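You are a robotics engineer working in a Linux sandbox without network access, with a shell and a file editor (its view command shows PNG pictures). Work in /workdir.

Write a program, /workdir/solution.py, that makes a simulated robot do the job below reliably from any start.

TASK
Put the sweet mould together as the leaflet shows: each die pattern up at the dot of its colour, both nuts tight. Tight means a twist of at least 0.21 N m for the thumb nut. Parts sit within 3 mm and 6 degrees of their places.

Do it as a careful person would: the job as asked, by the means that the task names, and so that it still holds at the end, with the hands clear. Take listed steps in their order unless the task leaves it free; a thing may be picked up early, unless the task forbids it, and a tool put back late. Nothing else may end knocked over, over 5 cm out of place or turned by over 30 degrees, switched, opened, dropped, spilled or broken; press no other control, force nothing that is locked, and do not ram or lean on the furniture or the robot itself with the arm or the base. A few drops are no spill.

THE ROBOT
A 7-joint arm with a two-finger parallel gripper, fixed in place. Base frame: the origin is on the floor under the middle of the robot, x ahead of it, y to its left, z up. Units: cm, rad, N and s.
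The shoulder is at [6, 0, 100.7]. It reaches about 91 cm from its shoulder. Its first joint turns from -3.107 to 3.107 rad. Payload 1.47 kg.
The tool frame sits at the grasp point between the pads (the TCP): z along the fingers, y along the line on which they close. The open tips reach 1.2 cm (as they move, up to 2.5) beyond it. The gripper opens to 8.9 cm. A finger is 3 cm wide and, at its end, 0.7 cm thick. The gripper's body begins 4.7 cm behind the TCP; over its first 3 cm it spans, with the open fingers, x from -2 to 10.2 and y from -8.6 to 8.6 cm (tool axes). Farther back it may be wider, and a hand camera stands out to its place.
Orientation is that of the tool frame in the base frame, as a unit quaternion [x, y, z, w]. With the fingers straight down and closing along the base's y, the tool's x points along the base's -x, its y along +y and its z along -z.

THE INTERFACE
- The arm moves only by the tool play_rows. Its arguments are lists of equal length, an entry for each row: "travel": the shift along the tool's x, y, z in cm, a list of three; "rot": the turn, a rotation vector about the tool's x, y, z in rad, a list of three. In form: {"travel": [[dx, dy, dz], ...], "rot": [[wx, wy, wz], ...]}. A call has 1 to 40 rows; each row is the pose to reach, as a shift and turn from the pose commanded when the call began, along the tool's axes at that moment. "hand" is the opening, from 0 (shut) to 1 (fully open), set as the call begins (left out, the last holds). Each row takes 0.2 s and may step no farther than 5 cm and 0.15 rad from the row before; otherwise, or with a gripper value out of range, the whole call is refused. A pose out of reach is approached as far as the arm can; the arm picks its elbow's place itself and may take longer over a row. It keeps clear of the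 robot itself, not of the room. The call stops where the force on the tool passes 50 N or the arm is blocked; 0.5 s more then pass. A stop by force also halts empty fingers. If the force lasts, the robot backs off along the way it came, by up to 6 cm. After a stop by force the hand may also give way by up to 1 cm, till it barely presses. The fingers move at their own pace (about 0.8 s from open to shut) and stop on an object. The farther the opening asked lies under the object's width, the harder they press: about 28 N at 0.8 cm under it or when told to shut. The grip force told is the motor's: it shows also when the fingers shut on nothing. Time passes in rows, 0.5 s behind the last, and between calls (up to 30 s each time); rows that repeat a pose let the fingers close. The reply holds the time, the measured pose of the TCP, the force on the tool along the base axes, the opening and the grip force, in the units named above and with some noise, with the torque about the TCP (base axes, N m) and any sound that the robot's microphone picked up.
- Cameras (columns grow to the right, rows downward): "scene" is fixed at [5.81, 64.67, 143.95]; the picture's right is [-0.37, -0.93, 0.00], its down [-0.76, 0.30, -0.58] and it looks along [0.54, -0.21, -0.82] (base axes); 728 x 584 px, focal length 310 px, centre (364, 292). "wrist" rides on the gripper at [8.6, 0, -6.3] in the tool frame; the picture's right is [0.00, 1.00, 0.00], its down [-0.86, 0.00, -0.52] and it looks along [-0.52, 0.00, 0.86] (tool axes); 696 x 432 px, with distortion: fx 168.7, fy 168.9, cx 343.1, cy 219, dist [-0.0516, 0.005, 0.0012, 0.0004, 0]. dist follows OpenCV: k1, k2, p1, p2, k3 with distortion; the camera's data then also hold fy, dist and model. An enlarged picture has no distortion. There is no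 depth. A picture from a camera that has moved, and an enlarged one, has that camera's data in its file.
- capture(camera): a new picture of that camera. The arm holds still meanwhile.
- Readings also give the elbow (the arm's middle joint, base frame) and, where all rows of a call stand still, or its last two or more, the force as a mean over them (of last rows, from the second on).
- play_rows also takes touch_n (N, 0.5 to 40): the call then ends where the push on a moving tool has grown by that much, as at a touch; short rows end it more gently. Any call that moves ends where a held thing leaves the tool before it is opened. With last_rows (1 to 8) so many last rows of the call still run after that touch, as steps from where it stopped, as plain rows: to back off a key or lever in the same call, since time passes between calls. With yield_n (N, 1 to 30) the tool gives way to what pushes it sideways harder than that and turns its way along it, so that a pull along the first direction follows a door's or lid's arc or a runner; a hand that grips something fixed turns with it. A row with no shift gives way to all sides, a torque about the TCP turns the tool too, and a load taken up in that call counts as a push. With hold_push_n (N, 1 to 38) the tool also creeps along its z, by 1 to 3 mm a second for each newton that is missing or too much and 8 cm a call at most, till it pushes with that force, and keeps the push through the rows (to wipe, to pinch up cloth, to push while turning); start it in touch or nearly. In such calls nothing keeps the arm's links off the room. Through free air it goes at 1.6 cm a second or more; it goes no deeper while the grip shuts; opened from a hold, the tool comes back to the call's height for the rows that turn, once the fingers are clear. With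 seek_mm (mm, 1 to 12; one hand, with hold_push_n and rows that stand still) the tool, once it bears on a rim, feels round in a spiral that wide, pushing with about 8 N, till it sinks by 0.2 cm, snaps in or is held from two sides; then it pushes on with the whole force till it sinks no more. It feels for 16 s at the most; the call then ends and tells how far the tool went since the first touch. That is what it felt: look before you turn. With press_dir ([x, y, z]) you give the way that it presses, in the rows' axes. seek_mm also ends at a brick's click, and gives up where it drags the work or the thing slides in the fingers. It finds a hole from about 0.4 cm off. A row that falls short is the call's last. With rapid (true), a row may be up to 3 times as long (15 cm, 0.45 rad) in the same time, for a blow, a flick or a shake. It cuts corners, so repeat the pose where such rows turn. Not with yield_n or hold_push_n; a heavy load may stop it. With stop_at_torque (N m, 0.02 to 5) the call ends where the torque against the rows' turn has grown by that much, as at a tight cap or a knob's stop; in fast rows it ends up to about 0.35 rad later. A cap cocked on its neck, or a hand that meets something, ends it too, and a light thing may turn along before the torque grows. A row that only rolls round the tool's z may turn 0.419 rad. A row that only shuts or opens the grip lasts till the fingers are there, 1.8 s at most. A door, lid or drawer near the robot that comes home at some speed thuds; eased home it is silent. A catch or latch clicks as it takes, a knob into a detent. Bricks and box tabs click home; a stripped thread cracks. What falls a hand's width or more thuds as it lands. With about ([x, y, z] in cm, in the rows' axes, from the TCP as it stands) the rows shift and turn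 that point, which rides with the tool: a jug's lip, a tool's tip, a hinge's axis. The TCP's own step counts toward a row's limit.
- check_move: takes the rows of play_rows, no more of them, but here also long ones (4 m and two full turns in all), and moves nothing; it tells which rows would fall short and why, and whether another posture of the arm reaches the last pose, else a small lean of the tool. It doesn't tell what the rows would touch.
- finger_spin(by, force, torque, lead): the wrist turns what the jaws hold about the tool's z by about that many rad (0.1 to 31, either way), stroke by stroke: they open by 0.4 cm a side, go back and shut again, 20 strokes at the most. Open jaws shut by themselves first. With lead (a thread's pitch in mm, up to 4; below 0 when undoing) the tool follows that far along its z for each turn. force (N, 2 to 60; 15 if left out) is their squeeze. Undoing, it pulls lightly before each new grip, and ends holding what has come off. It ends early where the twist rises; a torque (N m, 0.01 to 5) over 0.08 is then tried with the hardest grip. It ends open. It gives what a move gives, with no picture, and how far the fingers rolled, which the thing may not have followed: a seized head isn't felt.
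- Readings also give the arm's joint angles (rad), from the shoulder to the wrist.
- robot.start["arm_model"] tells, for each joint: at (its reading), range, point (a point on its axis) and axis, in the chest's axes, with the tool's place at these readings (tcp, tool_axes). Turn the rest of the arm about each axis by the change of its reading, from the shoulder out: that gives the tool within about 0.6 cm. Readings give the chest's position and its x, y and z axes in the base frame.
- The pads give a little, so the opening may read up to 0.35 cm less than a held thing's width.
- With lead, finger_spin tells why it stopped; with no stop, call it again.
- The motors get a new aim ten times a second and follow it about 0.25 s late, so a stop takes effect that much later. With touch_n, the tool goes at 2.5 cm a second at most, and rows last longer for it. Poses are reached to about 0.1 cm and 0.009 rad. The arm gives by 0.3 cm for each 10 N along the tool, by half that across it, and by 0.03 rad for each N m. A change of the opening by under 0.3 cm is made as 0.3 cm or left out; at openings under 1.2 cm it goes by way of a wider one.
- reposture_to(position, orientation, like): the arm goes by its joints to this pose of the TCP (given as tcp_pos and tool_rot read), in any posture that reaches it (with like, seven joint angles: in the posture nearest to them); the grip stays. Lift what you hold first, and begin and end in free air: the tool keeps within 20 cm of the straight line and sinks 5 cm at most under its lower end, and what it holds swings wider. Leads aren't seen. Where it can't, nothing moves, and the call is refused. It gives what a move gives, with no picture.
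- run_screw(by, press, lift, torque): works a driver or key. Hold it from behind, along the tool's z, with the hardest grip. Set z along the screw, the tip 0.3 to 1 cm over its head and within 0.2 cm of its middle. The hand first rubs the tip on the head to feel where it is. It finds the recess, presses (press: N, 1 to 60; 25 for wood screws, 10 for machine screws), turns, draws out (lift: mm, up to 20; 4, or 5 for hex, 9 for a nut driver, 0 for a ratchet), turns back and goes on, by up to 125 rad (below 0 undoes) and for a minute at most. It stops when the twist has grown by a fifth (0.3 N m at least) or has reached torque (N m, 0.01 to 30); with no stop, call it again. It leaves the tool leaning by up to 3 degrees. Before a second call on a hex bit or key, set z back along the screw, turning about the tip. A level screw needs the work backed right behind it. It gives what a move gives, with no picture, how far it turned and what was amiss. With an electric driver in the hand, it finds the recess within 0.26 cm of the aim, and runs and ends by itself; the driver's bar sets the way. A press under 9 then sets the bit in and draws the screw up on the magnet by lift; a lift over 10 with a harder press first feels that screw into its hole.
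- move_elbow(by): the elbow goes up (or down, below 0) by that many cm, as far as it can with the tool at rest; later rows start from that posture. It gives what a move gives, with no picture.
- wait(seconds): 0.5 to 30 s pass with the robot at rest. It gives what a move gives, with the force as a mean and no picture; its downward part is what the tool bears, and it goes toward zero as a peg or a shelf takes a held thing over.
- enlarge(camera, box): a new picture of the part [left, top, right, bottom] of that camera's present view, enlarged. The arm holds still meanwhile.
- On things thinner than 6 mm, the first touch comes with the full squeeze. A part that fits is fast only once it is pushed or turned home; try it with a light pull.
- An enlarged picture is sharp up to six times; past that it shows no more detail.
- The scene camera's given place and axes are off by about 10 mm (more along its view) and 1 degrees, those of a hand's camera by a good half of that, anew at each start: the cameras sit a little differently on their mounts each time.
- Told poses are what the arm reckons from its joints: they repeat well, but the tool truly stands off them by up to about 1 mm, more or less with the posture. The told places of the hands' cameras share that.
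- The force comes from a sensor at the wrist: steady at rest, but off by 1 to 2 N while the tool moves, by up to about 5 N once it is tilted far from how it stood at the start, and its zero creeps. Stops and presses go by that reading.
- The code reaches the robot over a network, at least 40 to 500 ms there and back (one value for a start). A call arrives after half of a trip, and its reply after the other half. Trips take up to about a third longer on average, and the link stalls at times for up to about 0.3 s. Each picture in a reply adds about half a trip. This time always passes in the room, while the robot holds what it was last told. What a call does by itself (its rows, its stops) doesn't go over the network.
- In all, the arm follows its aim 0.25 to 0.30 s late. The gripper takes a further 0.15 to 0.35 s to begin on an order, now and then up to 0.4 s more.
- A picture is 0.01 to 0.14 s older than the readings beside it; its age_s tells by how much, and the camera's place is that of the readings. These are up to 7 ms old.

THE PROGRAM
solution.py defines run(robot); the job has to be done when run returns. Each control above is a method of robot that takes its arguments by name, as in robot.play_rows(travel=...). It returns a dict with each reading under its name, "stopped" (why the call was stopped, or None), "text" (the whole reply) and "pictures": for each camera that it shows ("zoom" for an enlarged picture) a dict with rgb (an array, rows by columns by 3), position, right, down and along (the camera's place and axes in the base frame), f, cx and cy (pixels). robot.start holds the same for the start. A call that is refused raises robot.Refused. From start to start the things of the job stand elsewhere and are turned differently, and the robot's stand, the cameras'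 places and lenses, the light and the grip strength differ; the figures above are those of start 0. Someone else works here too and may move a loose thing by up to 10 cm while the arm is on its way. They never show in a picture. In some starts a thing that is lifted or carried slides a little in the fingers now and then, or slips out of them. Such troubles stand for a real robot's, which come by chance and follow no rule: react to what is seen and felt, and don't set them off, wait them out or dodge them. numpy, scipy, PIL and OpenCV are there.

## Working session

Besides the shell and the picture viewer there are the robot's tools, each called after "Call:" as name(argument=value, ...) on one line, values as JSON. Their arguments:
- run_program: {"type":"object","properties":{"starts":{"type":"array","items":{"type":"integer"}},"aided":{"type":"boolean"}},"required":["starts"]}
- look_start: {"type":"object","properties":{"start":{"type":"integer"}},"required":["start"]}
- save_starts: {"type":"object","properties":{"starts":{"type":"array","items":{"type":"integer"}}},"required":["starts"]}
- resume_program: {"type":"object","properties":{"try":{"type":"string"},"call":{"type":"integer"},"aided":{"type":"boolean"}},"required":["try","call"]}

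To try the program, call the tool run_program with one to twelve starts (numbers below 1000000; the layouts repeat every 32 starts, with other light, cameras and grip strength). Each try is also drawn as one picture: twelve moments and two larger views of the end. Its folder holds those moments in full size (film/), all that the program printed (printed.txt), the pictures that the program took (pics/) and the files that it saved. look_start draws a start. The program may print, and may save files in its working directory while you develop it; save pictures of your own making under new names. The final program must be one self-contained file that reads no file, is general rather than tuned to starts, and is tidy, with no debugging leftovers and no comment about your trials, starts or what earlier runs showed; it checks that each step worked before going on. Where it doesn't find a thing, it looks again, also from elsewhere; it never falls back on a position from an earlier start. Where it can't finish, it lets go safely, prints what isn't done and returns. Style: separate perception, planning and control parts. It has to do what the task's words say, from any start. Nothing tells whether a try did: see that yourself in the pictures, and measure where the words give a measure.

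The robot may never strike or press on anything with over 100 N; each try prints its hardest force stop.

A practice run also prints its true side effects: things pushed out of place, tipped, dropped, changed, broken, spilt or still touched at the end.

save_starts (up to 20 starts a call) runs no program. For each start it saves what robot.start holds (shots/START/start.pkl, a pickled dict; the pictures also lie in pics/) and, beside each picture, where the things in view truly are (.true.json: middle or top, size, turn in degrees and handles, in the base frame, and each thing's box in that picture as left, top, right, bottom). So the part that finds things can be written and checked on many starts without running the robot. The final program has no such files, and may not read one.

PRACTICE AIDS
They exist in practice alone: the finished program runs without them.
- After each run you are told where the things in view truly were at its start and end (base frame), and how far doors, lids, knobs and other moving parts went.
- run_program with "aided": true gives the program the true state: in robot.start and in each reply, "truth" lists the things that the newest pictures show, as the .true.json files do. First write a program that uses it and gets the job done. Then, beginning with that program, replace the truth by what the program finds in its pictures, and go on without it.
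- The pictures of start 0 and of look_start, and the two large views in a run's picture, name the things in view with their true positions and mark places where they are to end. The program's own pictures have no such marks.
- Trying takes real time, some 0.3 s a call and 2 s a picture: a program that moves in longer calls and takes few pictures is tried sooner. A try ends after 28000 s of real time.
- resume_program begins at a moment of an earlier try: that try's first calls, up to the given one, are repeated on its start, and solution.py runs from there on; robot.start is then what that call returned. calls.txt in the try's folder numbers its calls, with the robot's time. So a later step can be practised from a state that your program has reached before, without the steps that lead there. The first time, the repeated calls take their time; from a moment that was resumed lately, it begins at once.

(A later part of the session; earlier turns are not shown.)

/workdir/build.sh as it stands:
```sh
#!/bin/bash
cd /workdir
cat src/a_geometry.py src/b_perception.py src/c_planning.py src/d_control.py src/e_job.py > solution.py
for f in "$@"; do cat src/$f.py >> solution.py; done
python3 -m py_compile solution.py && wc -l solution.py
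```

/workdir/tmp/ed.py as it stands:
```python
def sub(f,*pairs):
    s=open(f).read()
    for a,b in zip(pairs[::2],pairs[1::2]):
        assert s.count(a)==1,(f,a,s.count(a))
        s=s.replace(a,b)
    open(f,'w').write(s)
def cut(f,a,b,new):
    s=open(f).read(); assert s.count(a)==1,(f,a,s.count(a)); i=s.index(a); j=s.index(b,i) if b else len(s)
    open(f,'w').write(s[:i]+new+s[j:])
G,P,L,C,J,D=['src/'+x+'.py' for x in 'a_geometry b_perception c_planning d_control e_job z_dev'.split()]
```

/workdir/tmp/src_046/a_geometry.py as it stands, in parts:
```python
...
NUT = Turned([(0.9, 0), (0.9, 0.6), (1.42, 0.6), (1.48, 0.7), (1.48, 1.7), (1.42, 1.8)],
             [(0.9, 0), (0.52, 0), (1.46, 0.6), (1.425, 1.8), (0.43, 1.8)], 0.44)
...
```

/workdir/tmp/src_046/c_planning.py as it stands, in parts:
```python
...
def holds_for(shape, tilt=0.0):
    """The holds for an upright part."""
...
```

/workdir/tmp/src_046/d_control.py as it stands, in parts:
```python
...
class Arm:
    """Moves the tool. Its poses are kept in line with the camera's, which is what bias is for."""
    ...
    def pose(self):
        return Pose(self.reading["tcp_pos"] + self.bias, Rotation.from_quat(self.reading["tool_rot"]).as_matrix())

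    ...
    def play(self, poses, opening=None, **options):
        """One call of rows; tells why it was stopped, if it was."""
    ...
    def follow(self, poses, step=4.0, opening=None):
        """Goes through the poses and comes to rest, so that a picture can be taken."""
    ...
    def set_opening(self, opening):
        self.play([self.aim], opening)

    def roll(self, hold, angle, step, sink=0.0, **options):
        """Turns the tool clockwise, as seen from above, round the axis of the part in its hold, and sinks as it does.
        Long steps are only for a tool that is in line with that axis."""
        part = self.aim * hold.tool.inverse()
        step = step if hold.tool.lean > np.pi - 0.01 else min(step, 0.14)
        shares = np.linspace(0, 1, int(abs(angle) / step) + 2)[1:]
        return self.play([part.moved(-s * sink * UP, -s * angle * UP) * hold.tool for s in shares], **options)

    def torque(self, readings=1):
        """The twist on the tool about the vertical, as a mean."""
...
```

View /workdir/tmp/dies047.png

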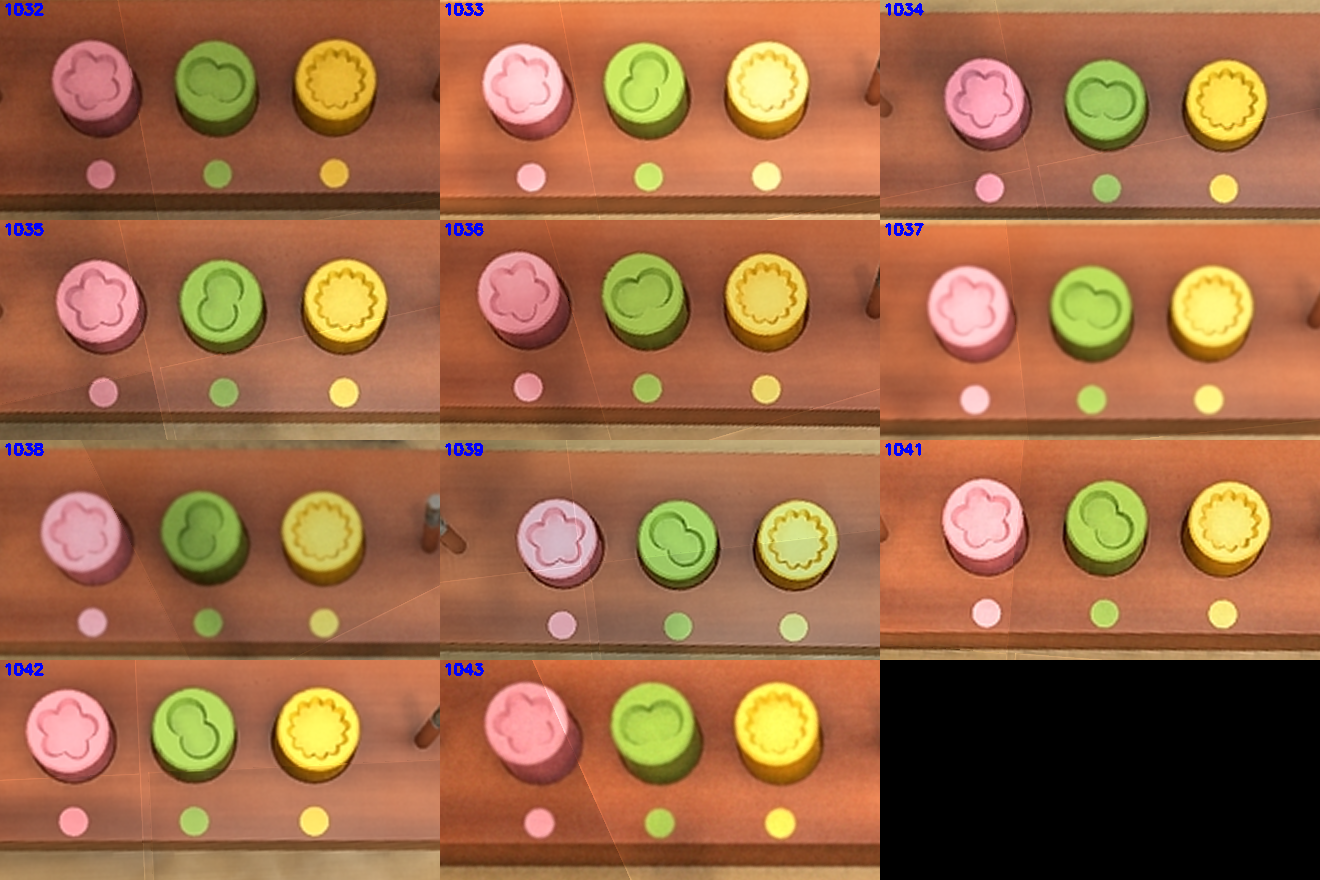

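```bash
cd /workdir; awk '{print $1,$2,$4}' runs/047_start1038/calls.txt | awk 'BEGIN{p="";n=0} {if($3==p){n++} else {if(n>12) print s" .. "l, p, n; p=$3;n=1;s=$1" ("$2"s)"} l=$1" ("$2"s)"} END{if(n>12) print s" .. "l,p,n}'; ls tmp/*.py | tr '\n' ' '; grep -ls "breakaway\|undo" tmp/*.py runs/*/solution.py | head -3
```

```text
172 (295.4s) .. 308 (477.1s) play_rows 137
310 (480.1s) .. 358 (526.2s) play_rows 49
414 (636.9s) .. 562 (834.1s) play_rows 149
564 (837.2s) .. 611 (881.1s) play_rows 48
613 (884.2s) .. 660 (930.4s) play_rows 48
tmp/ch.py tmp/dies.py tmp/e1.py tmp/e2.py tmp/e3.py tmp/e4.py tmp/e5.py tmp/e6.py tmp/e7.py tmp/e8.py tmp/ed.py tmp/far.py tmp/fit0.py tmp/fit1.py tmp/grid.py tmp/hue.py tmp/id.py tmp/idall.py tmp/inh.py tmp/lay.py tmp/leaf.py tmp/leaf2.py tmp/lib0.py tmp/mont.py tmp/mount.py tmp/mt.py tmp/nutroute.py tmp/nv.py tmp/off.py tmp/off2.py tmp/ol.py tmp/ortho.py tmp/probe.py tmp/prof.py tmp/reach.py tmp/rmap.py tmp/routes.py tmp/rt.py tmp/simplan.py tmp/slides.py tmp/sol_clean.py tmp/solution_040.py tmp/solution_043.py tmp/solution_046.py tmp/t.py tmp/t1.py tmp/e2.py
tmp/e8.py
tmp/grid.py
```

```bash
cd /workdir; cat tmp/e8.py; sed -n 300,312p runs/047_start1038/calls.txt;  sed -n 352,362p runs/047_start1038/calls.txt; grep -l finger_spin tmp/*.py src_v1/* 2>/dev/null
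```

```text
exec(open('tmp/ed.py').read())
sub(L,'''class Transfer:''','''def tumbled_plate_holds():
    """The holds for a plate that isn't flat: across its width, or across its thickness from either side."""
    sides = [(0, PLATE.height / 2, 2 * PLATE.half_y)] + [(k * np.pi / 2, PLATE.half_y, PLATE.height) for k in (-1, 1)]
    return [Hold(Pose(PLATE.height / 2 * UP, turn((roll, 0, 0))) * Pose((depth - 1) * UP, tool_rotation(yaw)),
                 width, gap, cost) for (gap, cost), (roll, depth, width), yaw in itertools.product(GAPS, sides, TWO_WAYS)]


class Transfer:''',
'''        if part.shape is PLATE:
            return TWO_WAYS
        return (0,) if np.sin(part.pose.lean) > 0.05 else ALL_ROUND + self.world.base.pose.yaw - part.pose.yaw
''','''        if np.sin(part.pose.lean) > 0.05:
            return (0,)
        return TWO_WAYS if part.shape is PLATE else ALL_ROUND + self.world.base.pose.yaw - part.pose.yaw
''',
'''    def track(self,''','''    def laying_down(self, plate):
        """A transfer that brings a tumbled plate to a free spot: flat, or tilted so that it falls flat; or None."""
        for room, roll in itertools.product((2.5, 1.5), (0, 0.7, -0.7)):
            for spot in itertools.islice(self.free_spots(plate, room), 0, 9, 4):
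                goal = plate.about(spot.p, spot.R @ turn((roll, 0, 0))).lowered_to(self.world.table_z).pose
                if transfer := self.best_transfer(plate, goal, tumbled_plate_holds(), TWO_WAYS):
                    return transfer
        return None

    def track(self,''')
sub(J,'''ATTEMPTS = 12
''','''STATIONS = ((0.3, 45), (-0.3, 45), (-0.25, 32), (0.25, 32), (0, 45), (-0.75, 40), (0.75, 40))   # from the base; radius
ATTEMPTS = 12
''',
'''        """Finds the parts that stand on the table anew, from as many places as that takes."""
        world, found = self.world, []
''','''        """Finds the parts that stand on the table anew, from as many places as that takes; gives those views."""
        world, found, tops = self.world, [], []
''',
'''        for count, offset in enumerate((0.3, -0.3, 0, -0.75, 0.75)):
            top = self.top_view(self.look_down(self.planner.azimuth(world.base.middle) + offset), world.table_z)
''','''        for offset, radius in STATIONS:
            top = self.top_view(self.look_down(self.planner.azimuth(world.base.middle) + offset, radius), world.table_z)
            tops.append(top)
''',
'''            if count and not self.missing():
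                break
        world.footholds += [part.pose.p for part in world.loose]
''','''            if tops[1:] and not self.missing():
                break
        world.footholds += [part.pose.p for part in world.loose]
        return tops

    def find_fallen_plate(self, tops, wanted):
        """Looks for a plate that doesn't lie flat on the table; it may have dropped straight into its place."""
        world = self.world
        if plate := find_tumbled_plate(tops, world.base, world.things()):
            world.loose.append(plate)
        elif wanted.shape is PLATE and self.goes_to_see(wanted):
            world.loose.append(wanted.at(wanted.pose))
''',
'''        top = self.top_view(self.look_down(self.planner.azimuth(world.base.middle), 36), world.table_z)
''','''        radius = np.clip(np.linalg.norm((world.base.middle - self.planner.shoulder)[:2]) - 17, 32, 37)
        top = self.top_view(self.look_down(self.planner.azimuth(world.base.middle), radius), world.table_z)
''',
'''            self.survey()
            if wanted.shape is PLATE and wanted.kind in self.missing() and self.goes_to_see(wanted):
                world.loose.append(wanted.at(wanted.pose))
''','''            tops = self.survey()
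            if (PLATE, None) in self.missing():
                self.find_fallen_plate([top] + tops[:2], wanted)
''',
'''        self.put_down()
        self.world.loose.remove(part)
''','''        self.put_down()
        self.arm.follow([self.arm.aim * Pose(-3 * UP)], 0.6)
        self.world.loose.remove(part)
''',
'''                if transfer := planner.righting(tipped[0]):
''','''                if transfer := (planner.laying_down if tipped[0].shape is PLATE else planner.righting)(tipped[0]):
''')
open(D,'a').write('''traced(Planner, 'laying_down', lambda s, r, part: r and 'lean %.2f -> %.2f at %s w %.1f open %.1f toollean %.2f %.2f twists %.2f %.2f' % (part.pose.lean, r.goal.lean, s.world.base.pose.undo(r.goal.p), r.hold.width, r.hold.opening, np.pi - (part.pose * r.grasp).lean, np.pi - (r.goal * r.grasp).lean, s.twist(part.pose * r.grasp), s.twist(r.goal * r.grasp)))
_ftp = find_tumbled_plate
def find_tumbled_plate(views, base, others):
    name = dump('plate', dict(views=[V(v) for v in views], others=[TH(o) for o in others], truth=DBG['truth']))
    r = _ftp(views, base, others); log('  tumbled plate', name, '%.2f' % DBG['score'], r and (base.pose.undo(r.middle), np.degrees(r.pose.lean), truth_of(r)))
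    if r: cv2.imwrite(name + '.jpg', overlay(views[0], [Thing(TUMBLED_PLATE, r.pose)], others)[260:860, 260:860])
    return r
''')
300 468.9 s play_rows
301 469.7 s play_rows
302 470.4 s play_rows
303 471.2 s play_rows
304 472.0 s play_rows
305 472.8 s play_rows
306 473.6 s play_rows
307 475.5 s play_rows
308 477.1 s play_rows
309 477.2 s enlarge
310 480.1 s play_rows
311 481.5 s play_rows
312 483.5 s play_rows
352 520.3 s play_rows
353 521.1 s play_rows
354 521.9 s play_rows
355 522.7 s play_rows
356 523.5 s play_rows
357 524.6 s play_rows
358 526.2 s play_rows
359 526.3 s enlarge
360 527.9 s play_rows
361 531.5 s play_rows
362 531.5 s enlarge
tmp/probe.py
```

```bash
cd /workdir; cat > src/z_torque.py <<'E'
# ---- dev only: torque probe ----
def run(robot):
    arm = Arm(robot); hold = holds_for(NUT)[1]
    z = []
    for _ in range(12):
        arm.play([arm.aim]); z.append(arm.reading['wrist_torque'][2])
    zero = np.mean(z); print('zero %.3f sd %.4f' % (zero, np.std(z)), 'lean', np.pi - arm.pose.lean, 'q7', arm.reading['joint angles'][6])
    arm.play(3 * [arm.aim]); print(arm.reading['text'])
    def series(sign, n, label):
        arm.set_opening(0); print(label, 'w', arm.width, 'g', arm.reading['finger_force'])
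        t = []
        for _ in range(n):
            arm.roll(hold, sign * 0.035, 0.1); t.append(arm.torque() - zero)
        print(np.round(t, 3).tolist()); arm.set_opening(hold.opening)
    arm.roll(hold, -1.0, 0.3); arm.follow([arm.aim])
    series(1, 24, 'on')
    series(-1, 24, 'off')
    series(1, 24, 'on')
    r = robot.finger_spin(by=0.5, force=60, torque=0.3); print(r['text'])
    arm.reading = r; arm.aim = arm.pose
    series(-1, 24, 'off')
E
./build.sh z_torque
```

```text
1815 solution.py
```

Call:
resume_program(try="047_start1038", call=357, aided=true)

```text
start 1038: the program ran to its end; ended at 629 s after 120 calls; force stops 0; side effects: none; picture: runs/048_start1038/film.png
truly, at the start (base frame, cm): pink die middle [2.6, 63.7, 75.4], turned -52.0 degrees; green die middle [-5.7, 64.1, 75.4], turned -124.0 degrees; yellow die middle [4.9, 69.9, 75.4], turned -19.0 degrees; mould plate middle [19.5, 42.8, 75.5], turned -37.0 degrees; wooden pusher middle [48.1, 55.4, 76.8], turned -132.0 degrees; wooden pusher middle [41.0, 22.5, 76.8], turned 108.0 degrees; wooden pusher middle [50.1, 39.7, 76.8], turned 63.0 degrees; thumb nut middle [38.5, 32.6, 74.9], turned 166.0 degrees; thumb nut middle [46.6, 18.5, 74.9], turned 173.0 degrees; bamboo posy middle [60.6, 7.6, 79.1], turned 10.0 degrees; wooden pedestal middle [67.7, -2.3, 76.4], turned -31.0 degrees; offering dish middle [74.0, 11.1, 75.3], turned -54.0 degrees
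truly, at the end (base frame, cm): pink die middle [20.6, 58.8, 77.0], turned -7.0 degrees; green die middle [24.5, 55.0, 77.0], turned -153.0 degrees; yellow die middle [28.4, 51.1, 77.0], turned -49.0 degrees; mould plate middle [24.5, 55.0, 78.3], turned -45.0 degrees; wooden pusher middle [48.1, 55.4, 76.8], turned -132.0 degrees; wooden pusher middle [41.0, 22.5, 76.8], turned 108.0 degrees; wooden pusher middle [50.1, 39.7, 76.8], turned 63.0 degrees; thumb nut middle [17.1, 62.4, 80.7], turned -171.0 degrees; thumb nut middle [46.6, 18.5, 74.9], turned 173.0 degrees; mould leaflet middle [29.2, 74.8, 87.3], turned -49.0 degrees
zero -0.023 sd 0.0047 lean 0.0019987664754905765 q7 -0.368
t: 535.2
tcp_pos: [17.01, 62.4, 82.83]
tool_rot: [0.605, 0.797, 0.001, 0.0]
ft_force: [0.0, 0.3, 0.0]
mean force: [0.04, 0.28, 0.02]
wrist_torque: [-0.03, -0.04, -0.02]
width: 3.68
finger_force: 0.1
joint angles: [1.264, 0.705, 0.176, 1.454, -0.136, 0.993, -0.368]
elbow: [12.0, 22.1, 119.7]
joints allow a turn about the tool's z of: [3.84, -2.967]
chest position: [-0.01, -0.0, 100.7]
chest axes: [[1.0, 0.0, 0.0], [0.0, 1.0, 0.0], [0.0, 0.0, 1.0]]
on w 2.99 g 19.9
[0.193, 0.193, 0.153, 0.143, 0.093, 0.033, 0.133, 0.193, 0.223, 0.263, 0.233, 0.183, 0.143, 0.173, 0.133, 0.103, 0.083, 0.033, 0.073, 0.113, 0.183, 0.253, 0.193, 0.163]
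off w 2.99 g 20.2
[-0.077, -0.017, -0.127, -0.187, -0.187, -0.247, -0.227, -0.177, -0.167, -0.137, -0.137, -0.127, -0.087, -0.037, -0.037, -0.097, -0.127, -0.197, -0.247, -0.167, -0.137, -0.117, -0.147, -0.117]
on w 2.99 g 19.8
[0.173, 0.123, 0.123, 0.103, 0.033, 0.093, 0.163, 0.213, 0.273, 0.253, 0.183, 0.143, 0.153, 0.133, 0.103, 0.073, 0.053, 0.023, 0.123, 0.183, 0.243, 0.183, 0.193, 0.183]
t: 608.1
tcp_pos: [16.98, 62.39, 82.83]
tool_rot: [0.731, 0.682, 0.0, 0.0]
ft_force: [0.2, 0.1, -0.1]
mean force: [0.7, 0.14, -0.14]
wrist_torque: [0.0, 0.02, -0.03]
width: 4.52
finger_force: 0.0
joint angles: [1.274, 0.705, 0.164, 1.45, -0.127, 0.997, -0.031]
elbow: [11.91, 22.2, 119.61]
chest position: [-0.01, -0.0, 100.7]
chest axes: [[1.0, 0.0, 0.0], [0.0, 1.0, 0.0], [0.0, 0.0, 1.0]]
fingers rolled: 0.506
strokes: 1
off w 2.99 g 19.7
[-0.157, -0.127, -0.127, -0.107, -0.107, -0.047, -0.057, -0.107, -0.167, -0.187, -0.237, -0.167, -0.147, -0.167, -0.127, -0.097, -0.087, -0.047, -0.147, -0.197, -0.247, -0.157, -0.097, -0.117]
```

```bash
cd /workdir; ./build.sh; cmp solution.py tmp/solution_046.py && echo same
```

```text
1794 solution.py
same
```

Call:
run_program(starts=[1044,1045,1046,1047,1048,1049,1050,1052,1053,1054,1055])

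```text
start 1044: the program ran to its end; ended at 1098 s after 653 calls; force stops 0; side effects: none; picture: runs/049_start1044/film.png
truly, at the start (base frame, cm): pink die middle [11.6, 59.6, 75.4], turned -67.0 degrees; green die middle [22.0, 61.7, 75.4], turned -56.0 degrees; yellow die middle [30.3, 56.5, 75.4], turned -130.0 degrees; mould plate middle [44.4, 28.7, 75.5], turned 132.0 degrees; wooden pusher middle [68.4, 28.6, 76.8], turned 63.0 degrees; wooden pusher middle [66.1, 36.1, 76.8], turned -122.0 degrees; wooden pusher middle [76.7, 37.5, 76.8], turned -143.0 degrees; thumb nut middle [55.4, 31.3, 74.9], turned 61.0 degrees; thumb nut middle [62.8, 23.3, 74.9], turned 107.0 degrees
truly, at the end (base frame, cm): mould plate middle [45.7, 47.9, 78.3], turned 135.0 degrees; wooden pusher middle [45.7, 47.9, 81.1], turned 92.0 degrees; wooden pusher middle [41.8, 51.8, 81.1], turned -108.0 degrees; wooden pusher middle [49.6, 44.0, 81.1], turned -123.0 degrees; thumb nut middle [38.3, 55.3, 80.7], turned 77.0 degrees; thumb nut middle [53.2, 40.4, 80.7], turned 153.0 degrees
fitting the green die: the arm was stopped: stopped in row 8: the held thing left the tool; the commanded pose is now the measured one
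fitting the plate: it isn't where it was
Thumb nut 1 is tight, at 0.29 N m.
putting on thumb nut 2: the arm was stopped: stopped in row 4: the held thing left the tool; the commanded pose is now the measured one
Thumb nut 2 is tight, at 0.31 N m.
Done: the mould is put together.

start 1045: the program ran to its end; ended at 1111 s after 581 calls; force stops 0; side effects: none; picture: runs/049_start1045/film.png
truly, at the start (base frame, cm): pink die middle [7.6, 72.4, 75.4], turned -166.0 degrees; green die middle [-0.3, 66.7, 75.4], turned -140.0 degrees; yellow die middle [9.6, 61.5, 75.4], turned -129.0 degrees; mould plate middle [20.4, 48.3, 75.5], turned 161.0 degrees; wooden pusher middle [38.0, 41.2, 76.8], turned -148.0 degrees; wooden pusher middle [45.8, 29.3, 76.8], turned -93.0 degrees; wooden pusher middle [50.3, 43.0, 76.8], turned 102.0 degrees; thumb nut middle [37.0, 32.4, 74.9], turned 60.0 degrees; thumb nut middle [44.4, 37.5, 74.9], turned -4.0 degrees
truly, at the end (base frame, cm): mould plate middle [28.1, 58.6, 78.3], turned 135.0 degrees; wooden pusher middle [24.2, 62.4, 81.1], turned -133.0 degrees; wooden pusher middle [31.9, 54.7, 81.1], turned -62.0 degrees; wooden pusher middle [28.1, 58.6, 81.1], turned 132.0 degrees; thumb nut middle [35.5, 51.1, 80.7], turned 59.0 degrees; thumb nut middle [20.6, 65.9, 80.7], turned 10.0 degrees
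Thumb nut 1 is tight, at 0.26 N m.
Thumb nut 2 is tight, at 0.28 N m.
Done: the mould is put together.

start 1046: the program ran to its end; ended at 1091 s after 639 calls; force stops 0; side effects: none; picture: runs/049_start1046/film.png
truly, at the start (base frame, cm): pink die middle [11.7, 77.5, 75.4], turned -84.0 degrees; green die middle [19.4, 60.1, 75.4], turned -49.0 degrees; yellow die middle [25.3, 68.3, 75.4], turned -155.0 degrees; mould plate middle [29.5, 43.8, 75.5], turned -48.0 degrees; wooden pusher middle [30.2, 54.1, 76.8], turned 49.0 degrees; wooden pusher middle [55.9, 51.7, 76.8], turned -52.0 degrees; wooden pusher middle [61.5, 44.9, 76.8], turned -149.0 degrees; thumb nut middle [52.6, 19.8, 74.9], turned -66.0 degrees; thumb nut middle [49.4, 26.9, 74.9], turned -112.0 degrees
truly, at the end (base frame, cm): mould plate middle [42.2, 51.4, 78.3], turned -45.0 degrees; wooden pusher middle [38.3, 55.4, 81.1], turned -26.0 degrees; wooden pusher middle [46.2, 47.5, 81.1], turned -36.0 degrees; wooden pusher middle [42.2, 51.4, 81.1], turned -104.0 degrees; thumb nut middle [49.6, 44.0, 80.7], turned -50.0 degrees; thumb nut middle [34.8, 58.8, 80.7], turned -96.0 degrees
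fitting the pink die: it isn't where it was
Thumb nut 1 is tight, at 0.29 N m.
Thumb nut 2 is tight, at 0.33 N m.
Done: the mould is put together.

start 1047: the program ran to its end; ended at 979 s after 576 calls; force stops 0; side effects: none; picture: runs/049_start1047/film.png
truly, at the start (base frame, cm): pink die middle [12.6, 54.2, 75.4], turned -109.0 degrees; green die middle [16.3, 60.3, 75.4], turned 84.0 degrees; yellow die middle [23.6, 63.8, 75.4], turned -35.0 degrees; mould plate middle [25.4, 43.3, 75.5], turned 153.0 degrees; wooden pusher middle [62.8, 28.4, 76.8], turned -61.0 degrees; wooden pusher middle [43.4, 34.1, 76.8], turned 19.0 degrees; wooden pusher middle [54.5, 37.5, 76.8], turned -92.0 degrees; thumb nut middle [49.9, 26.1, 74.9], turned -143.0 degrees; thumb nut middle [54.6, 20.2, 74.9], turned 136.0 degrees
truly, at the end (base frame, cm): mould plate middle [35.2, 51.5, 78.3], turned 135.0 degrees; wooden pusher middle [39.0, 47.6, 81.1], turned -30.0 degrees; wooden pusher middle [31.2, 55.3, 81.1], turned 54.0 degrees; wooden pusher middle [35.1, 51.4, 81.1], turned -77.0 degrees; thumb nut middle [27.7, 58.8, 80.7], turned -129.0 degrees; thumb nut middle [42.6, 44.0, 80.7], turned 151.0 degrees; mould leaflet middle [54.2, 61.8, 87.3], turned -44.0 degrees
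fitting the pink die: it isn't where it was
Thumb nut 1 is tight, at 0.27 N m.
Thumb nut 2 is tight, at 0.28 N m.
Done: the mould is put together.

start 1048: the program ran to its end; ended at 1037 s after 567 calls; force stops 0; side effects: none; picture: runs/049_start1048/film.png
truly, at the start (base frame, cm): pink die middle [4.7, 61.1, 75.4], turned 102.0 degrees; green die middle [14.7, 64.1, 75.4], turned 74.0 degrees; yellow die middle [10.9, 70.5, 75.4], turned 100.0 degrees; mould plate middle [23.4, 46.3, 75.5], turned -47.0 degrees; wooden pusher middle [50.6, 27.3, 76.8], turned -10.0 degrees; wooden pusher middle [33.7, 65.7, 76.8], turned -127.0 degrees; wooden pusher middle [63.1, 29.7, 76.8], turned 129.0 degrees; thumb nut middle [45.2, 34.8, 74.9], turned 179.0 degrees; thumb nut middle [36.9, 28.1, 74.9], turned -15.0 degrees; bamboo posy middle [67.7, 7.6, 79.1], turned 10.0 degrees; wooden pedestal middle [74.7, -2.3, 76.4], turned -31.0 degrees
truly, at the end (base frame, cm): mould plate middle [31.6, 55.0, 78.3], turned -45.0 degrees; wooden pusher middle [31.6, 54.9, 81.1], turned 20.0 degrees; wooden pusher middle [27.7, 58.9, 81.1], turned -97.0 degrees; wooden pusher middle [35.5, 51.1, 81.1], turned 159.0 degrees; thumb nut middle [24.2, 62.4, 80.7], turned -164.0 degrees; thumb nut middle [39.0, 47.5, 80.7], turned -16.0 degrees
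fitting the pink die: it isn't where it was
Thumb nut 1 is tight, at 0.29 N m.
Thumb nut 2 is tight, at 0.30 N m.
Done: the mould is put together.

start 1049: the program ran to its end; ended at 1036 s after 598 calls; force stops 0; side effects: none; picture: runs/049_start1049/film.png
truly, at the start (base frame, cm): pink die middle [6.8, 60.5, 75.4], turned -137.0 degrees; green die middle [11.4, 56.1, 75.4], turned 118.0 degrees; yellow die middle [19.6, 52.2, 75.4], turned -109.0 degrees; mould plate middle [29.7, 38.7, 75.5], turned -44.0 degrees; wooden pusher middle [57.4, 13.6, 76.8], turned -99.0 degrees; wooden pusher middle [54.2, 36.5, 76.8], turned -105.0 degrees; wooden pusher middle [61.7, 33.3, 76.8], turned -28.0 degrees; thumb nut middle [44.0, 28.3, 74.9], turned 128.0 degrees; thumb nut middle [48.8, 30.6, 74.9], turned 56.0 degrees; bamboo posy middle [74.7, 0.5, 79.1], turned 10.0 degrees; wooden pedestal middle [81.8, -9.4, 76.4], turned -31.0 degrees
truly, at the end (base frame, cm): yellow die middle [42.6, 44.0, 77.0], turned -109.0 degrees; mould plate middle [38.7, 47.9, 78.3], turned -45.0 degrees; wooden pusher middle [42.6, 43.9, 81.1], turned -69.0 degrees; wooden pusher middle [34.8, 51.8, 81.1], turned -90.0 degrees; wooden pusher middle [38.7, 47.9, 81.1], turned 1.0 degrees; thumb nut middle [31.3, 55.3, 80.7], turned -159.0 degrees; thumb nut middle [46.1, 40.4, 80.7], turned 98.0 degrees
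Thumb nut 1 is tight, at 0.28 N m.
putting on thumb nut 2: it isn't where it was
Thumb nut 2 is tight, at 0.27 N m.
Done: the mould is put together.

start 1050: the program ran to its end; ended at 965 s after 532 calls; force stops 0; side effects: none; picture: runs/049_start1050/film.png
truly, at the start (base frame, cm): pink die middle [15.1, 69.6, 75.4], turned 145.0 degrees; green die middle [14.8, 58.1, 75.4], turned 174.0 degrees; yellow die middle [23.1, 65.6, 75.4], turned 99.0 degrees; mould plate middle [29.2, 45.2, 75.5], turned -36.0 degrees; wooden pusher middle [61.2, 37.6, 76.8], turned -52.0 degrees; wooden pusher middle [47.5, 24.7, 76.8], turned -27.0 degrees; wooden pusher middle [53.1, 38.9, 76.8], turned 140.0 degrees; thumb nut middle [47.9, 34.5, 74.9], turned -47.0 degrees; thumb nut middle [52.0, 28.0, 74.9], turned 145.0 degrees
truly, at the end (base frame, cm): mould plate middle [38.7, 54.9, 78.3], turned -45.0 degrees; wooden pusher middle [38.7, 55.0, 81.1], turned -23.0 degrees; wooden pusher middle [42.6, 51.0, 81.1], turned 2.0 degrees; wooden pusher middle [34.7, 58.8, 81.1], turned 171.0 degrees; thumb nut middle [31.3, 62.4, 80.7], turned 26.0 degrees; thumb nut middle [46.1, 47.5, 80.7], turned -155.0 degrees
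Thumb nut 1 is tight, at 0.32 N m.
Thumb nut 2 is tight, at 0.29 N m.
Done: the mould is put together.

start 1052: the program ran to its end; ended at 992 s after 594 calls; force stops 0; side effects: none; picture: runs/049_start1052/film.png
truly, at the start (base frame, cm): pink die middle [12.3, 68.4, 75.4], turned -62.0 degrees; green die middle [5.2, 66.2, 75.4], turned -165.0 degrees; yellow die middle [19.6, 60.3, 75.4], turned -139.0 degrees; mould plate middle [24.3, 44.2, 75.5], turned -41.0 degrees; wooden pusher middle [66.3, 35.9, 76.8], turned -128.0 degrees; wooden pusher middle [46.3, 51.1, 76.8], turned 16.0 degrees; wooden pusher middle [61.1, 28.2, 76.8], turned -142.0 degrees; thumb nut middle [53.7, 41.4, 74.9], turned 94.0 degrees; thumb nut middle [51.5, 26.5, 74.9], turned -144.0 degrees
truly, at the end (base frame, cm): mould plate middle [35.2, 51.4, 78.3], turned -45.0 degrees; wooden pusher middle [35.2, 51.5, 81.1], turned -98.0 degrees; wooden pusher middle [31.3, 55.4, 81.1], turned 25.0 degrees; wooden pusher middle [39.0, 47.6, 81.1], turned -112.0 degrees; thumb nut middle [27.7, 58.8, 80.7], turned 109.0 degrees; thumb nut middle [42.6, 44.0, 80.7], turned -145.0 degrees
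Thumb nut 1 is tight, at 0.28 N m.
Thumb nut 2 is tight, at 0.28 N m.
Done: the mould is put together.

start 1053: the program ran to its end; ended at 1104 s after 570 calls; force stops 0; side effects: none; picture: runs/049_start1053/film.png
truly, at the start (base frame, cm): pink die middle [15.9, 71.7, 75.4], turned 0.0 degrees; green die middle [8.0, 51.5, 75.4], turned -30.0 degrees; yellow die middle [18.5, 62.7, 75.4], turned 142.0 degrees; mould plate middle [24.5, 39.4, 75.5], turned -44.0 degrees; wooden pusher middle [40.8, 30.7, 76.8], turned -12.0 degrees; wooden pusher middle [43.5, 19.8, 76.8], turned 100.0 degrees; wooden pusher middle [31.4, 20.3, 76.8], turned -100.0 degrees; thumb nut middle [36.7, 24.8, 74.9], turned 129.0 degrees; thumb nut middle [39.9, 14.2, 74.9], turned -6.0 degrees
truly, at the end (base frame, cm): mould plate middle [31.6, 47.9, 78.3], turned -45.0 degrees; wooden pusher middle [27.7, 51.8, 81.1], turned 18.0 degrees; wooden pusher middle [35.5, 44.1, 81.1], turned 129.0 degrees; wooden pusher middle [31.6, 47.9, 81.1], turned -70.0 degrees; thumb nut middle [24.2, 55.3, 80.7], turned -171.0 degrees; thumb nut middle [39.0, 40.4, 80.7], turned 39.0 degrees; mould leaflet middle [53.4, 58.1, 87.3], turned -30.0 degrees
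Thumb nut 1 is tight, at 0.29 N m.
Thumb nut 2 is tight, at 0.34 N m.
Done: the mould is put together.

start 1054: the program ran to its end; ended at 958 s after 567 calls; force stops 0; side effects: none; picture: runs/049_start1054/film.png
truly, at the start (base frame, cm): pink die middle [10.5, 71.4, 75.4], turned 34.0 degrees; green die middle [27.0, 56.2, 75.4], turned -53.0 degrees; yellow die middle [18.3, 74.1, 75.4], turned 44.0 degrees; mould plate middle [34.8, 40.7, 75.5], turned -30.0 degrees; wooden pusher middle [61.7, 44.2, 76.8], turned 62.0 degrees; wooden pusher middle [63.4, 34.9, 76.8], turned 54.0 degrees; wooden pusher middle [67.0, 26.7, 76.8], turned -92.0 degrees; thumb nut middle [54.6, 29.4, 74.9], turned -5.0 degrees; thumb nut middle [67.3, 18.0, 74.9], turned 146.0 degrees
truly, at the end (base frame, cm): mould plate middle [45.8, 47.9, 78.3], turned -45.0 degrees; wooden pusher middle [42.0, 51.9, 81.1], turned 91.0 degrees; wooden pusher middle [45.8, 47.9, 81.1], turned 69.0 degrees; wooden pusher middle [49.7, 44.0, 81.1], turned -77.0 degrees; thumb nut middle [38.3, 55.3, 80.7], turned 11.0 degrees; thumb nut middle [53.2, 40.4, 80.7], turned 162.0 degrees
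Thumb nut 1 is tight, at 0.30 N m.
Thumb nut 2 is tight, at 0.29 N m.
Done: the mould is put together.

start 1055: the program ran to its end; ended at 1641 s after 798 calls; force stops 0; side effects: none; picture: runs/049_start1055/film.png
truly, at the start (base frame, cm): pink die middle [20.6, 66.8, 75.4], turned -153.0 degrees; green die middle [30.4, 47.0, 75.4], turned -63.0 degrees; yellow die middle [39.2, 60.3, 75.4], turned 0.0 degrees; mould plate middle [21.8, 44.5, 75.5], turned -45.0 degrees; wooden pusher middle [37.1, 35.6, 76.8], turned 153.0 degrees; wooden pusher middle [48.6, 30.4, 76.8], turned -30.0 degrees; wooden pusher middle [63.9, 29.9, 76.8], turned -69.0 degrees; thumb nut middle [71.8, 25.3, 74.9], turned 64.0 degrees; thumb nut middle [51.4, 13.9, 74.9], turned -121.0 degrees
truly, at the end (base frame, cm): mould plate middle [42.2, 44.3, 78.3], turned -45.0 degrees; wooden pusher middle [38.3, 48.2, 81.1], turned 150.0 degrees; wooden pusher middle [42.2, 44.4, 81.1], turned 18.0 degrees; wooden pusher middle [46.1, 40.5, 81.1], turned -132.0 degrees; thumb nut middle [49.6, 36.9, 80.7], turned 63.0 degrees; thumb nut middle [34.8, 51.8, 80.7], turned -90.0 degrees
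Thumb nut 1 is tight, at 0.30 N m.
Thumb nut 2 is tight, at 0.28 N m.
fitting pusher 3: the arm didn't get where it was sent
fitting pusher 3: the arm was stopped: stopped in row 8: the held thing left the tool; the commanded pose is now the measured one
Done: the mould is put together.
```

```bash
cd /workdir; python3 tmp/dies.py tmp/dies049.png 049 1044:45.7,47.9,135 1045:28.1,58.6,135 1046:42.2,51.4,-45 1047:35.2,51.5,135 1048:31.6,55,-45 1049:38.7,47.9,-45 1050:38.7,54.9,-45 1052:35.2,51.4,-45 1053:31.6,47.9,-45 1054:45.8,47.9,-45 1055:42.2,44.3,-45; python3 - <<'E'
import cv2,glob,numpy as np
ims=[]
for d in sorted(glob.glob('runs/049_start*')):
    im=cv2.imread(d+'/film.png')[600:1000,70:570]; im=cv2.resize(im,None,fx=0.8,fy=0.8,interpolation=cv2.INTER_AREA)
    cv2.putText(im,d[-4:],(5,18),0,0.6,(0,0,255),2); ims.append(im)
ims.append(0*ims[0])
cv2.imwrite('tmp/ends049.png',np.vstack([np.hstack(ims[k:k+4]) for k in (0,4,8)]))
E
```

```text
(no output)
```

View /workdir/tmp/dies049.png

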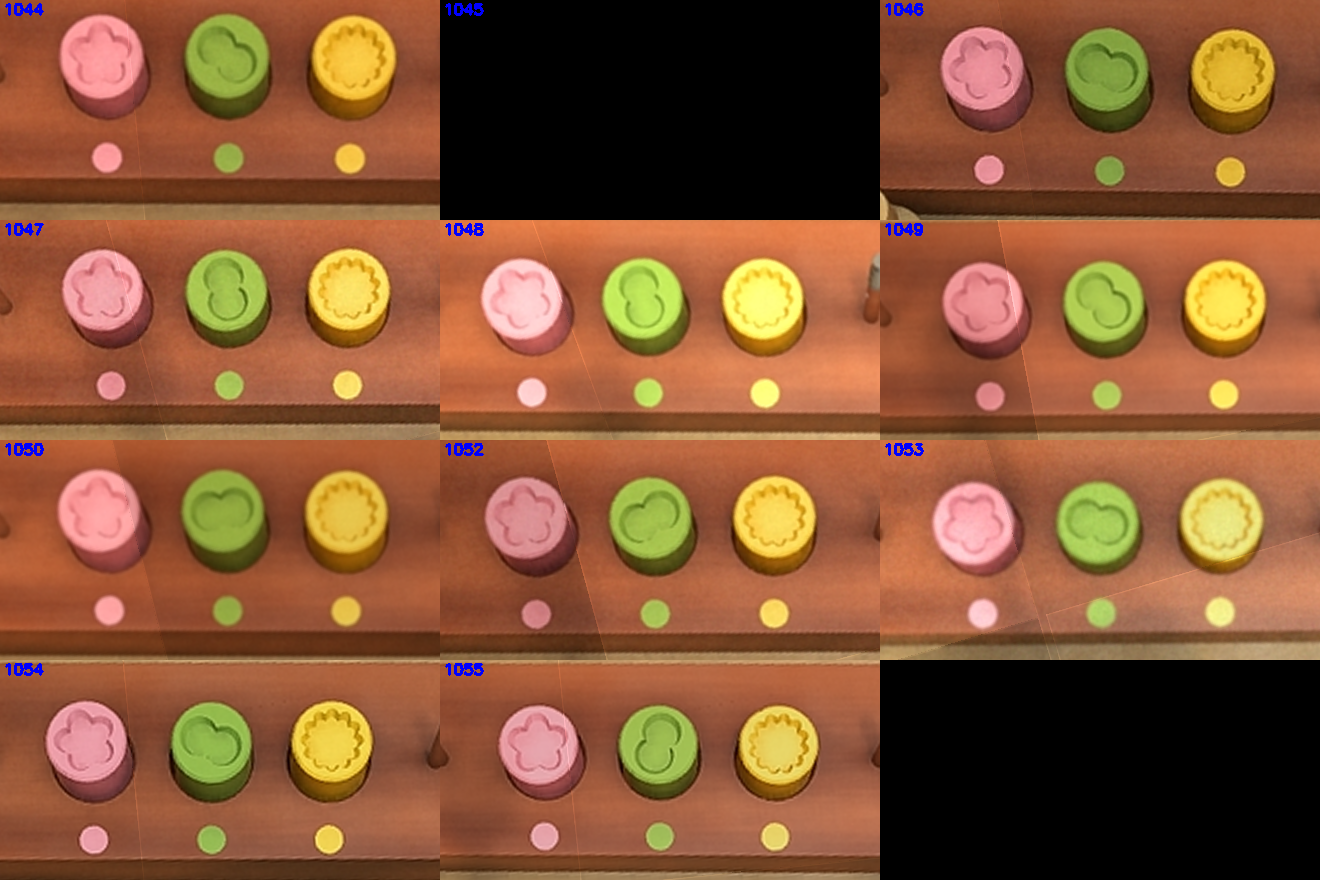

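View /workdir/tmp/ends049.png

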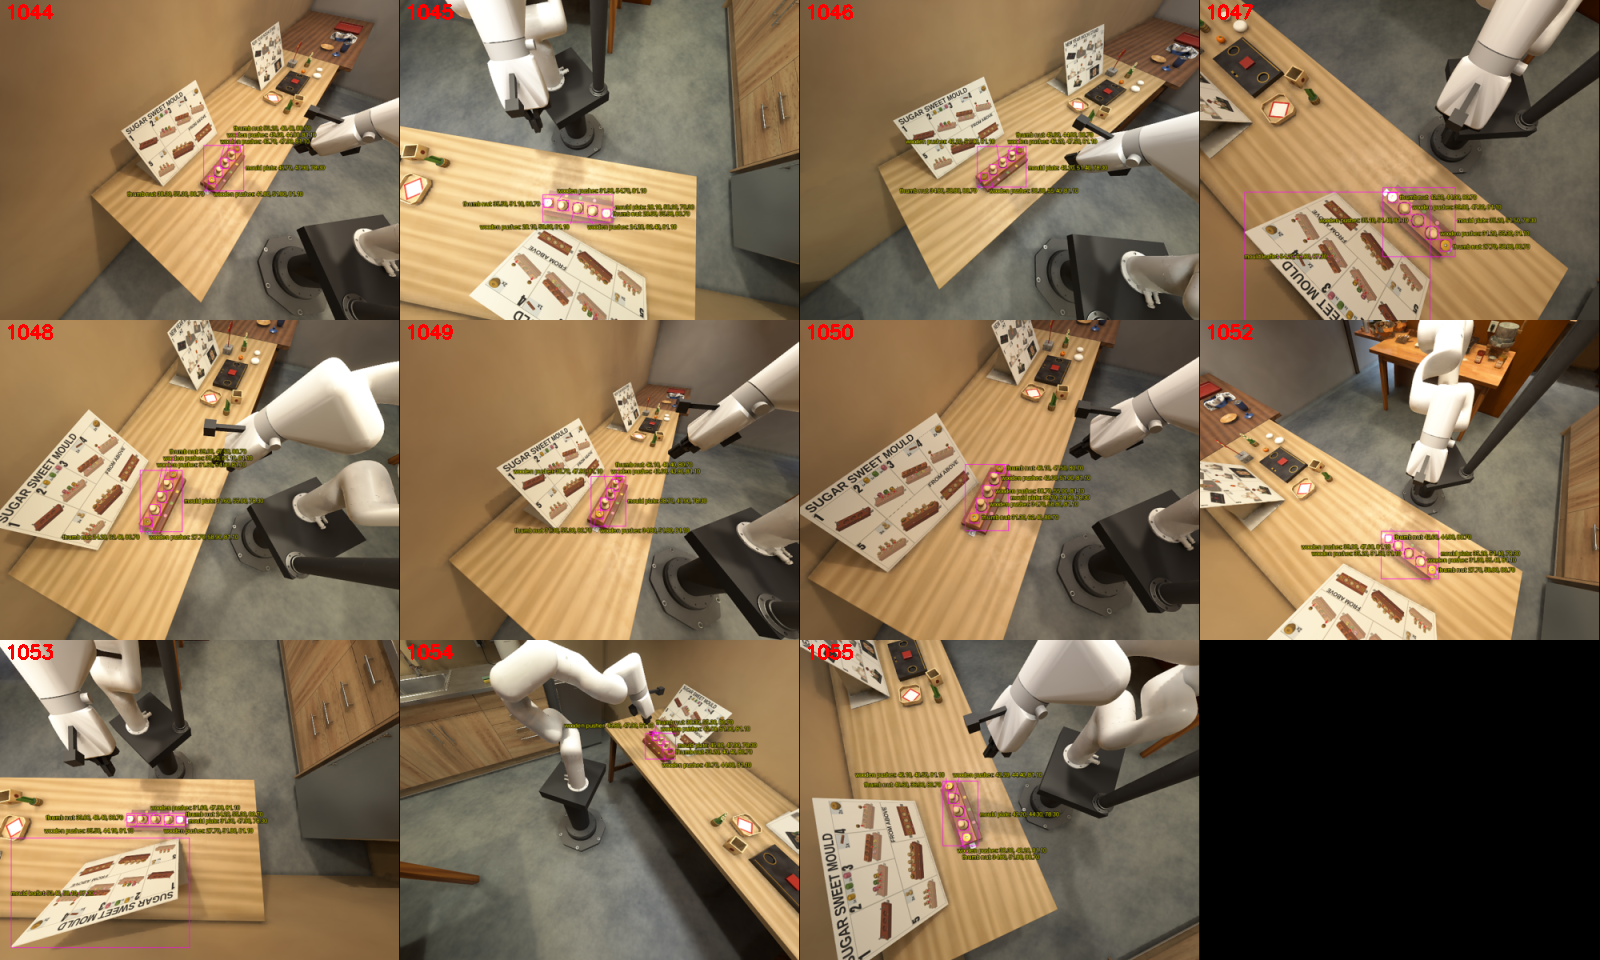

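```bash
cd /workdir; sed -i 's/body+25/body+12/' tmp/dies.py; python3 tmp/dies.py tmp/dies049b.png 049 1045:28.1,58.6,135; sed -n 80,150p src/z_dev.py; ./build.sh z_dev
```

```text
        a = getattr(s.r, k)
        if k != 'enlarge': return a
        def f(**kw):
            r = a(**kw); DBG['truth'] = r.get('truth'); return r
        return f
_run = run
def run(robot):
    try: _run(Spy(robot))
    except Exception: log(traceback.format_exc()); raise
    log('end t', DBG['arm'].reading['t'], 'cpu', time.process_time())
traced(Planner, 'righting', lambda s, r, part: r and 'lean %.2f -> %.2f at %s w %.1f open %.1f toollean %.2f %.2f twists %.2f %.2f' % (part.pose.lean, r.goal.lean, r.goal.p, r.hold.width, r.hold.opening, np.pi - (part.pose * r.grasp).lean, np.pi - (r.goal * r.grasp).lean, s.twist(part.pose * r.grasp), s.twist(r.goal * r.grasp)))
traced(Fitter, 'turn_up')
_follow = Arm.follow
def follow(self, poses, *a, **k):
    try: _follow(self, poses, *a, **k)
    except Mishap as e:
        if "didn't get" in str(e): log('  SHORT', self.pose.p, poses[-1].p, self.reading['joint angles'], self.reading['text'].split('\n')[-2:])
        raise
Arm.follow = follow
def dump(tag, obj):
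    DBG['n'] += 1; name = 'd%03d_%s' % (DBG['n'], tag); pickle.dump(obj, open(name + '.pkl', 'wb')); return name
def V(v): return dict(image=np.uint8(np.clip(v.image + .5, 0, 255)), told=(v.told.p, v.told.R), mount=(v.mount.p, v.mount.R), focal=v.focal, centre=v.centre, tool=(v.tool.p, v.tool.R), opening=v.opening, valid=v.valid)
def TH(t): return (ALLN[t.shape], t.pose.p, t.pose.R, t.colour)
_changed = changed_spots
def changed_spots(top, before, table_z):
    r = _changed(top, before, table_z); name = dump('changes', dict(top=V(top), before=V(before), z=table_z, truth=DBG['truth']))
    im = np.uint8(top.image[:, :, ::-1]).copy()
    for k, u in enumerate(top.project(r)): cv2.putText(im, str(k), (int(u[0]), int(u[1])), 0, .7, (255, 0, 0), 2)
    cv2.imwrite(name + '.jpg', im); log('  changes', name, *np.round(r[:5, :2], 1))
    return r
_fs = find_stray
def find_stray(*a):
    r = _fs(*a); log('   stray', r.middle, '%.2f' % r.score); return r
_bf = best_fit
def best_fit(*a):
    r = _bf(*a); DBG['score'] = r.score; return r
_identify = identify
def identify(guess, views, others, table_z):
    name = dump('identify', dict(guess=TH(guess), views=[V(v) for v in views], others=[TH(o) for o in others], z=table_z, truth=DBG['truth']))
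    t0 = time.process_time(); r = _identify(guess, views, others, table_z)
    log('  identify', name, 'cpu %.1f' % (time.process_time() - t0), 'guess', guess.middle, '%.2f lean %.0f' % (guess.score, np.degrees(guess.pose.lean)), '->', r and '%s %.2f lean %.0f %s' % (r.middle, DBG['score'], np.degrees(r.pose.lean), truth_of(r)) or 'NO %.2f ' % DBG['score'] + truth_of(guess))
    ims = [overlay(v, [r or guess], others) for v in views[1:]]
    cv2.imwrite(name + '.jpg', np.hstack([cv2.resize(i, (int(i.shape[1] * 300 / i.shape[0]), 300)) for i in ims]))
    return r
_relief = relief
def relief(die, view):
    r = _relief(die, view)
    if r[1] > .3: log('    relief lean %.0f: %.2f facing %.2f' % (np.degrees(die.pose.lean), *r))
    return r
_rep = Arm.reposture
def reposture(self, *a):
    q = self.reading['joint angles']; p = self.pose.p; _rep(self, *a); log('UNWIND', p, q, '->', self.reading['joint angles'], self.reading['stopped'])
Arm.reposture = reposture
JL = open('joints.txt', 'w')
_play2 = Arm.play
def play(self, poses, opening=None, **options):
    stop = _play2(self, poses, opening, **options); r = self.reading; p = self.pose; d = p.p - (6, 0, 0); az = heading(d); q = r['joint angles']
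    print('%6.1f %-26s az %5.2f r %4.1f z %5.1f tw %5.2f lean %4.2f | q1-az %5.2f q2 %5.2f q3 %5.2f q4 %5.2f q5 %5.2f q6 %5.2f q7 %5.2f elbow %s' % (r['t'], '/'.join([x for x in callers() if x not in ('wrapped', 'follow', 'play', 'g')][:2]), az, np.hypot(*d[:2]), p.p[2], wrap(p.yaw - az), np.pi - p.lean, q[0] - az, *q[1:], r['elbow']), file=JL, flush=True)
    return stop
Arm.play = play
traced(Planner, 'relocation', lambda s, r, part: r and 'to %s w %.1f open %.1f toollean %.2f twists %.2f %.2f climb %.1f' % (r.goal.p, r.hold.width, r.hold.opening, np.pi - (part.pose * r.grasp).lean, s.twist(part.pose * r.grasp), s.twist(r.goal * r.grasp), s.climb(part.pose * r.grasp, r.hold.boxes)))
traced(Planner, 'laying_down', lambda s, r, part: r and 'lean %.2f -> %.2f at %s w %.1f open %.1f toollean %.2f %.2f twists %.2f %.2f' % (part.pose.lean, r.goal.lean, s.world.base.pose.undo(r.goal.p), r.hold.width, r.hold.opening, np.pi - (part.pose * r.grasp).lean, np.pi - (r.goal * r.grasp).lean, s.twist(part.pose * r.grasp), s.twist(r.goal * r.grasp)))
_ftp = find_tumbled_plate
def find_tumbled_plate(views, base, others):
    name = dump('plate', dict(views=[V(v) for v in views], others=[TH(o) for o in others], truth=DBG['truth']))
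    r = _ftp(views, base, others); log('  tumbled plate', name, '%.2f' % DBG['score'], r and (base.pose.undo(r.middle), np.degrees(r.pose.lean), truth_of(r)))
    if r: cv2.imwrite(name + '.jpg', overlay(views[0], [Thing(TUMBLED_PLATE, r.pose)], others)[260:860, 260:860])
    return r
1941 solution.py
```

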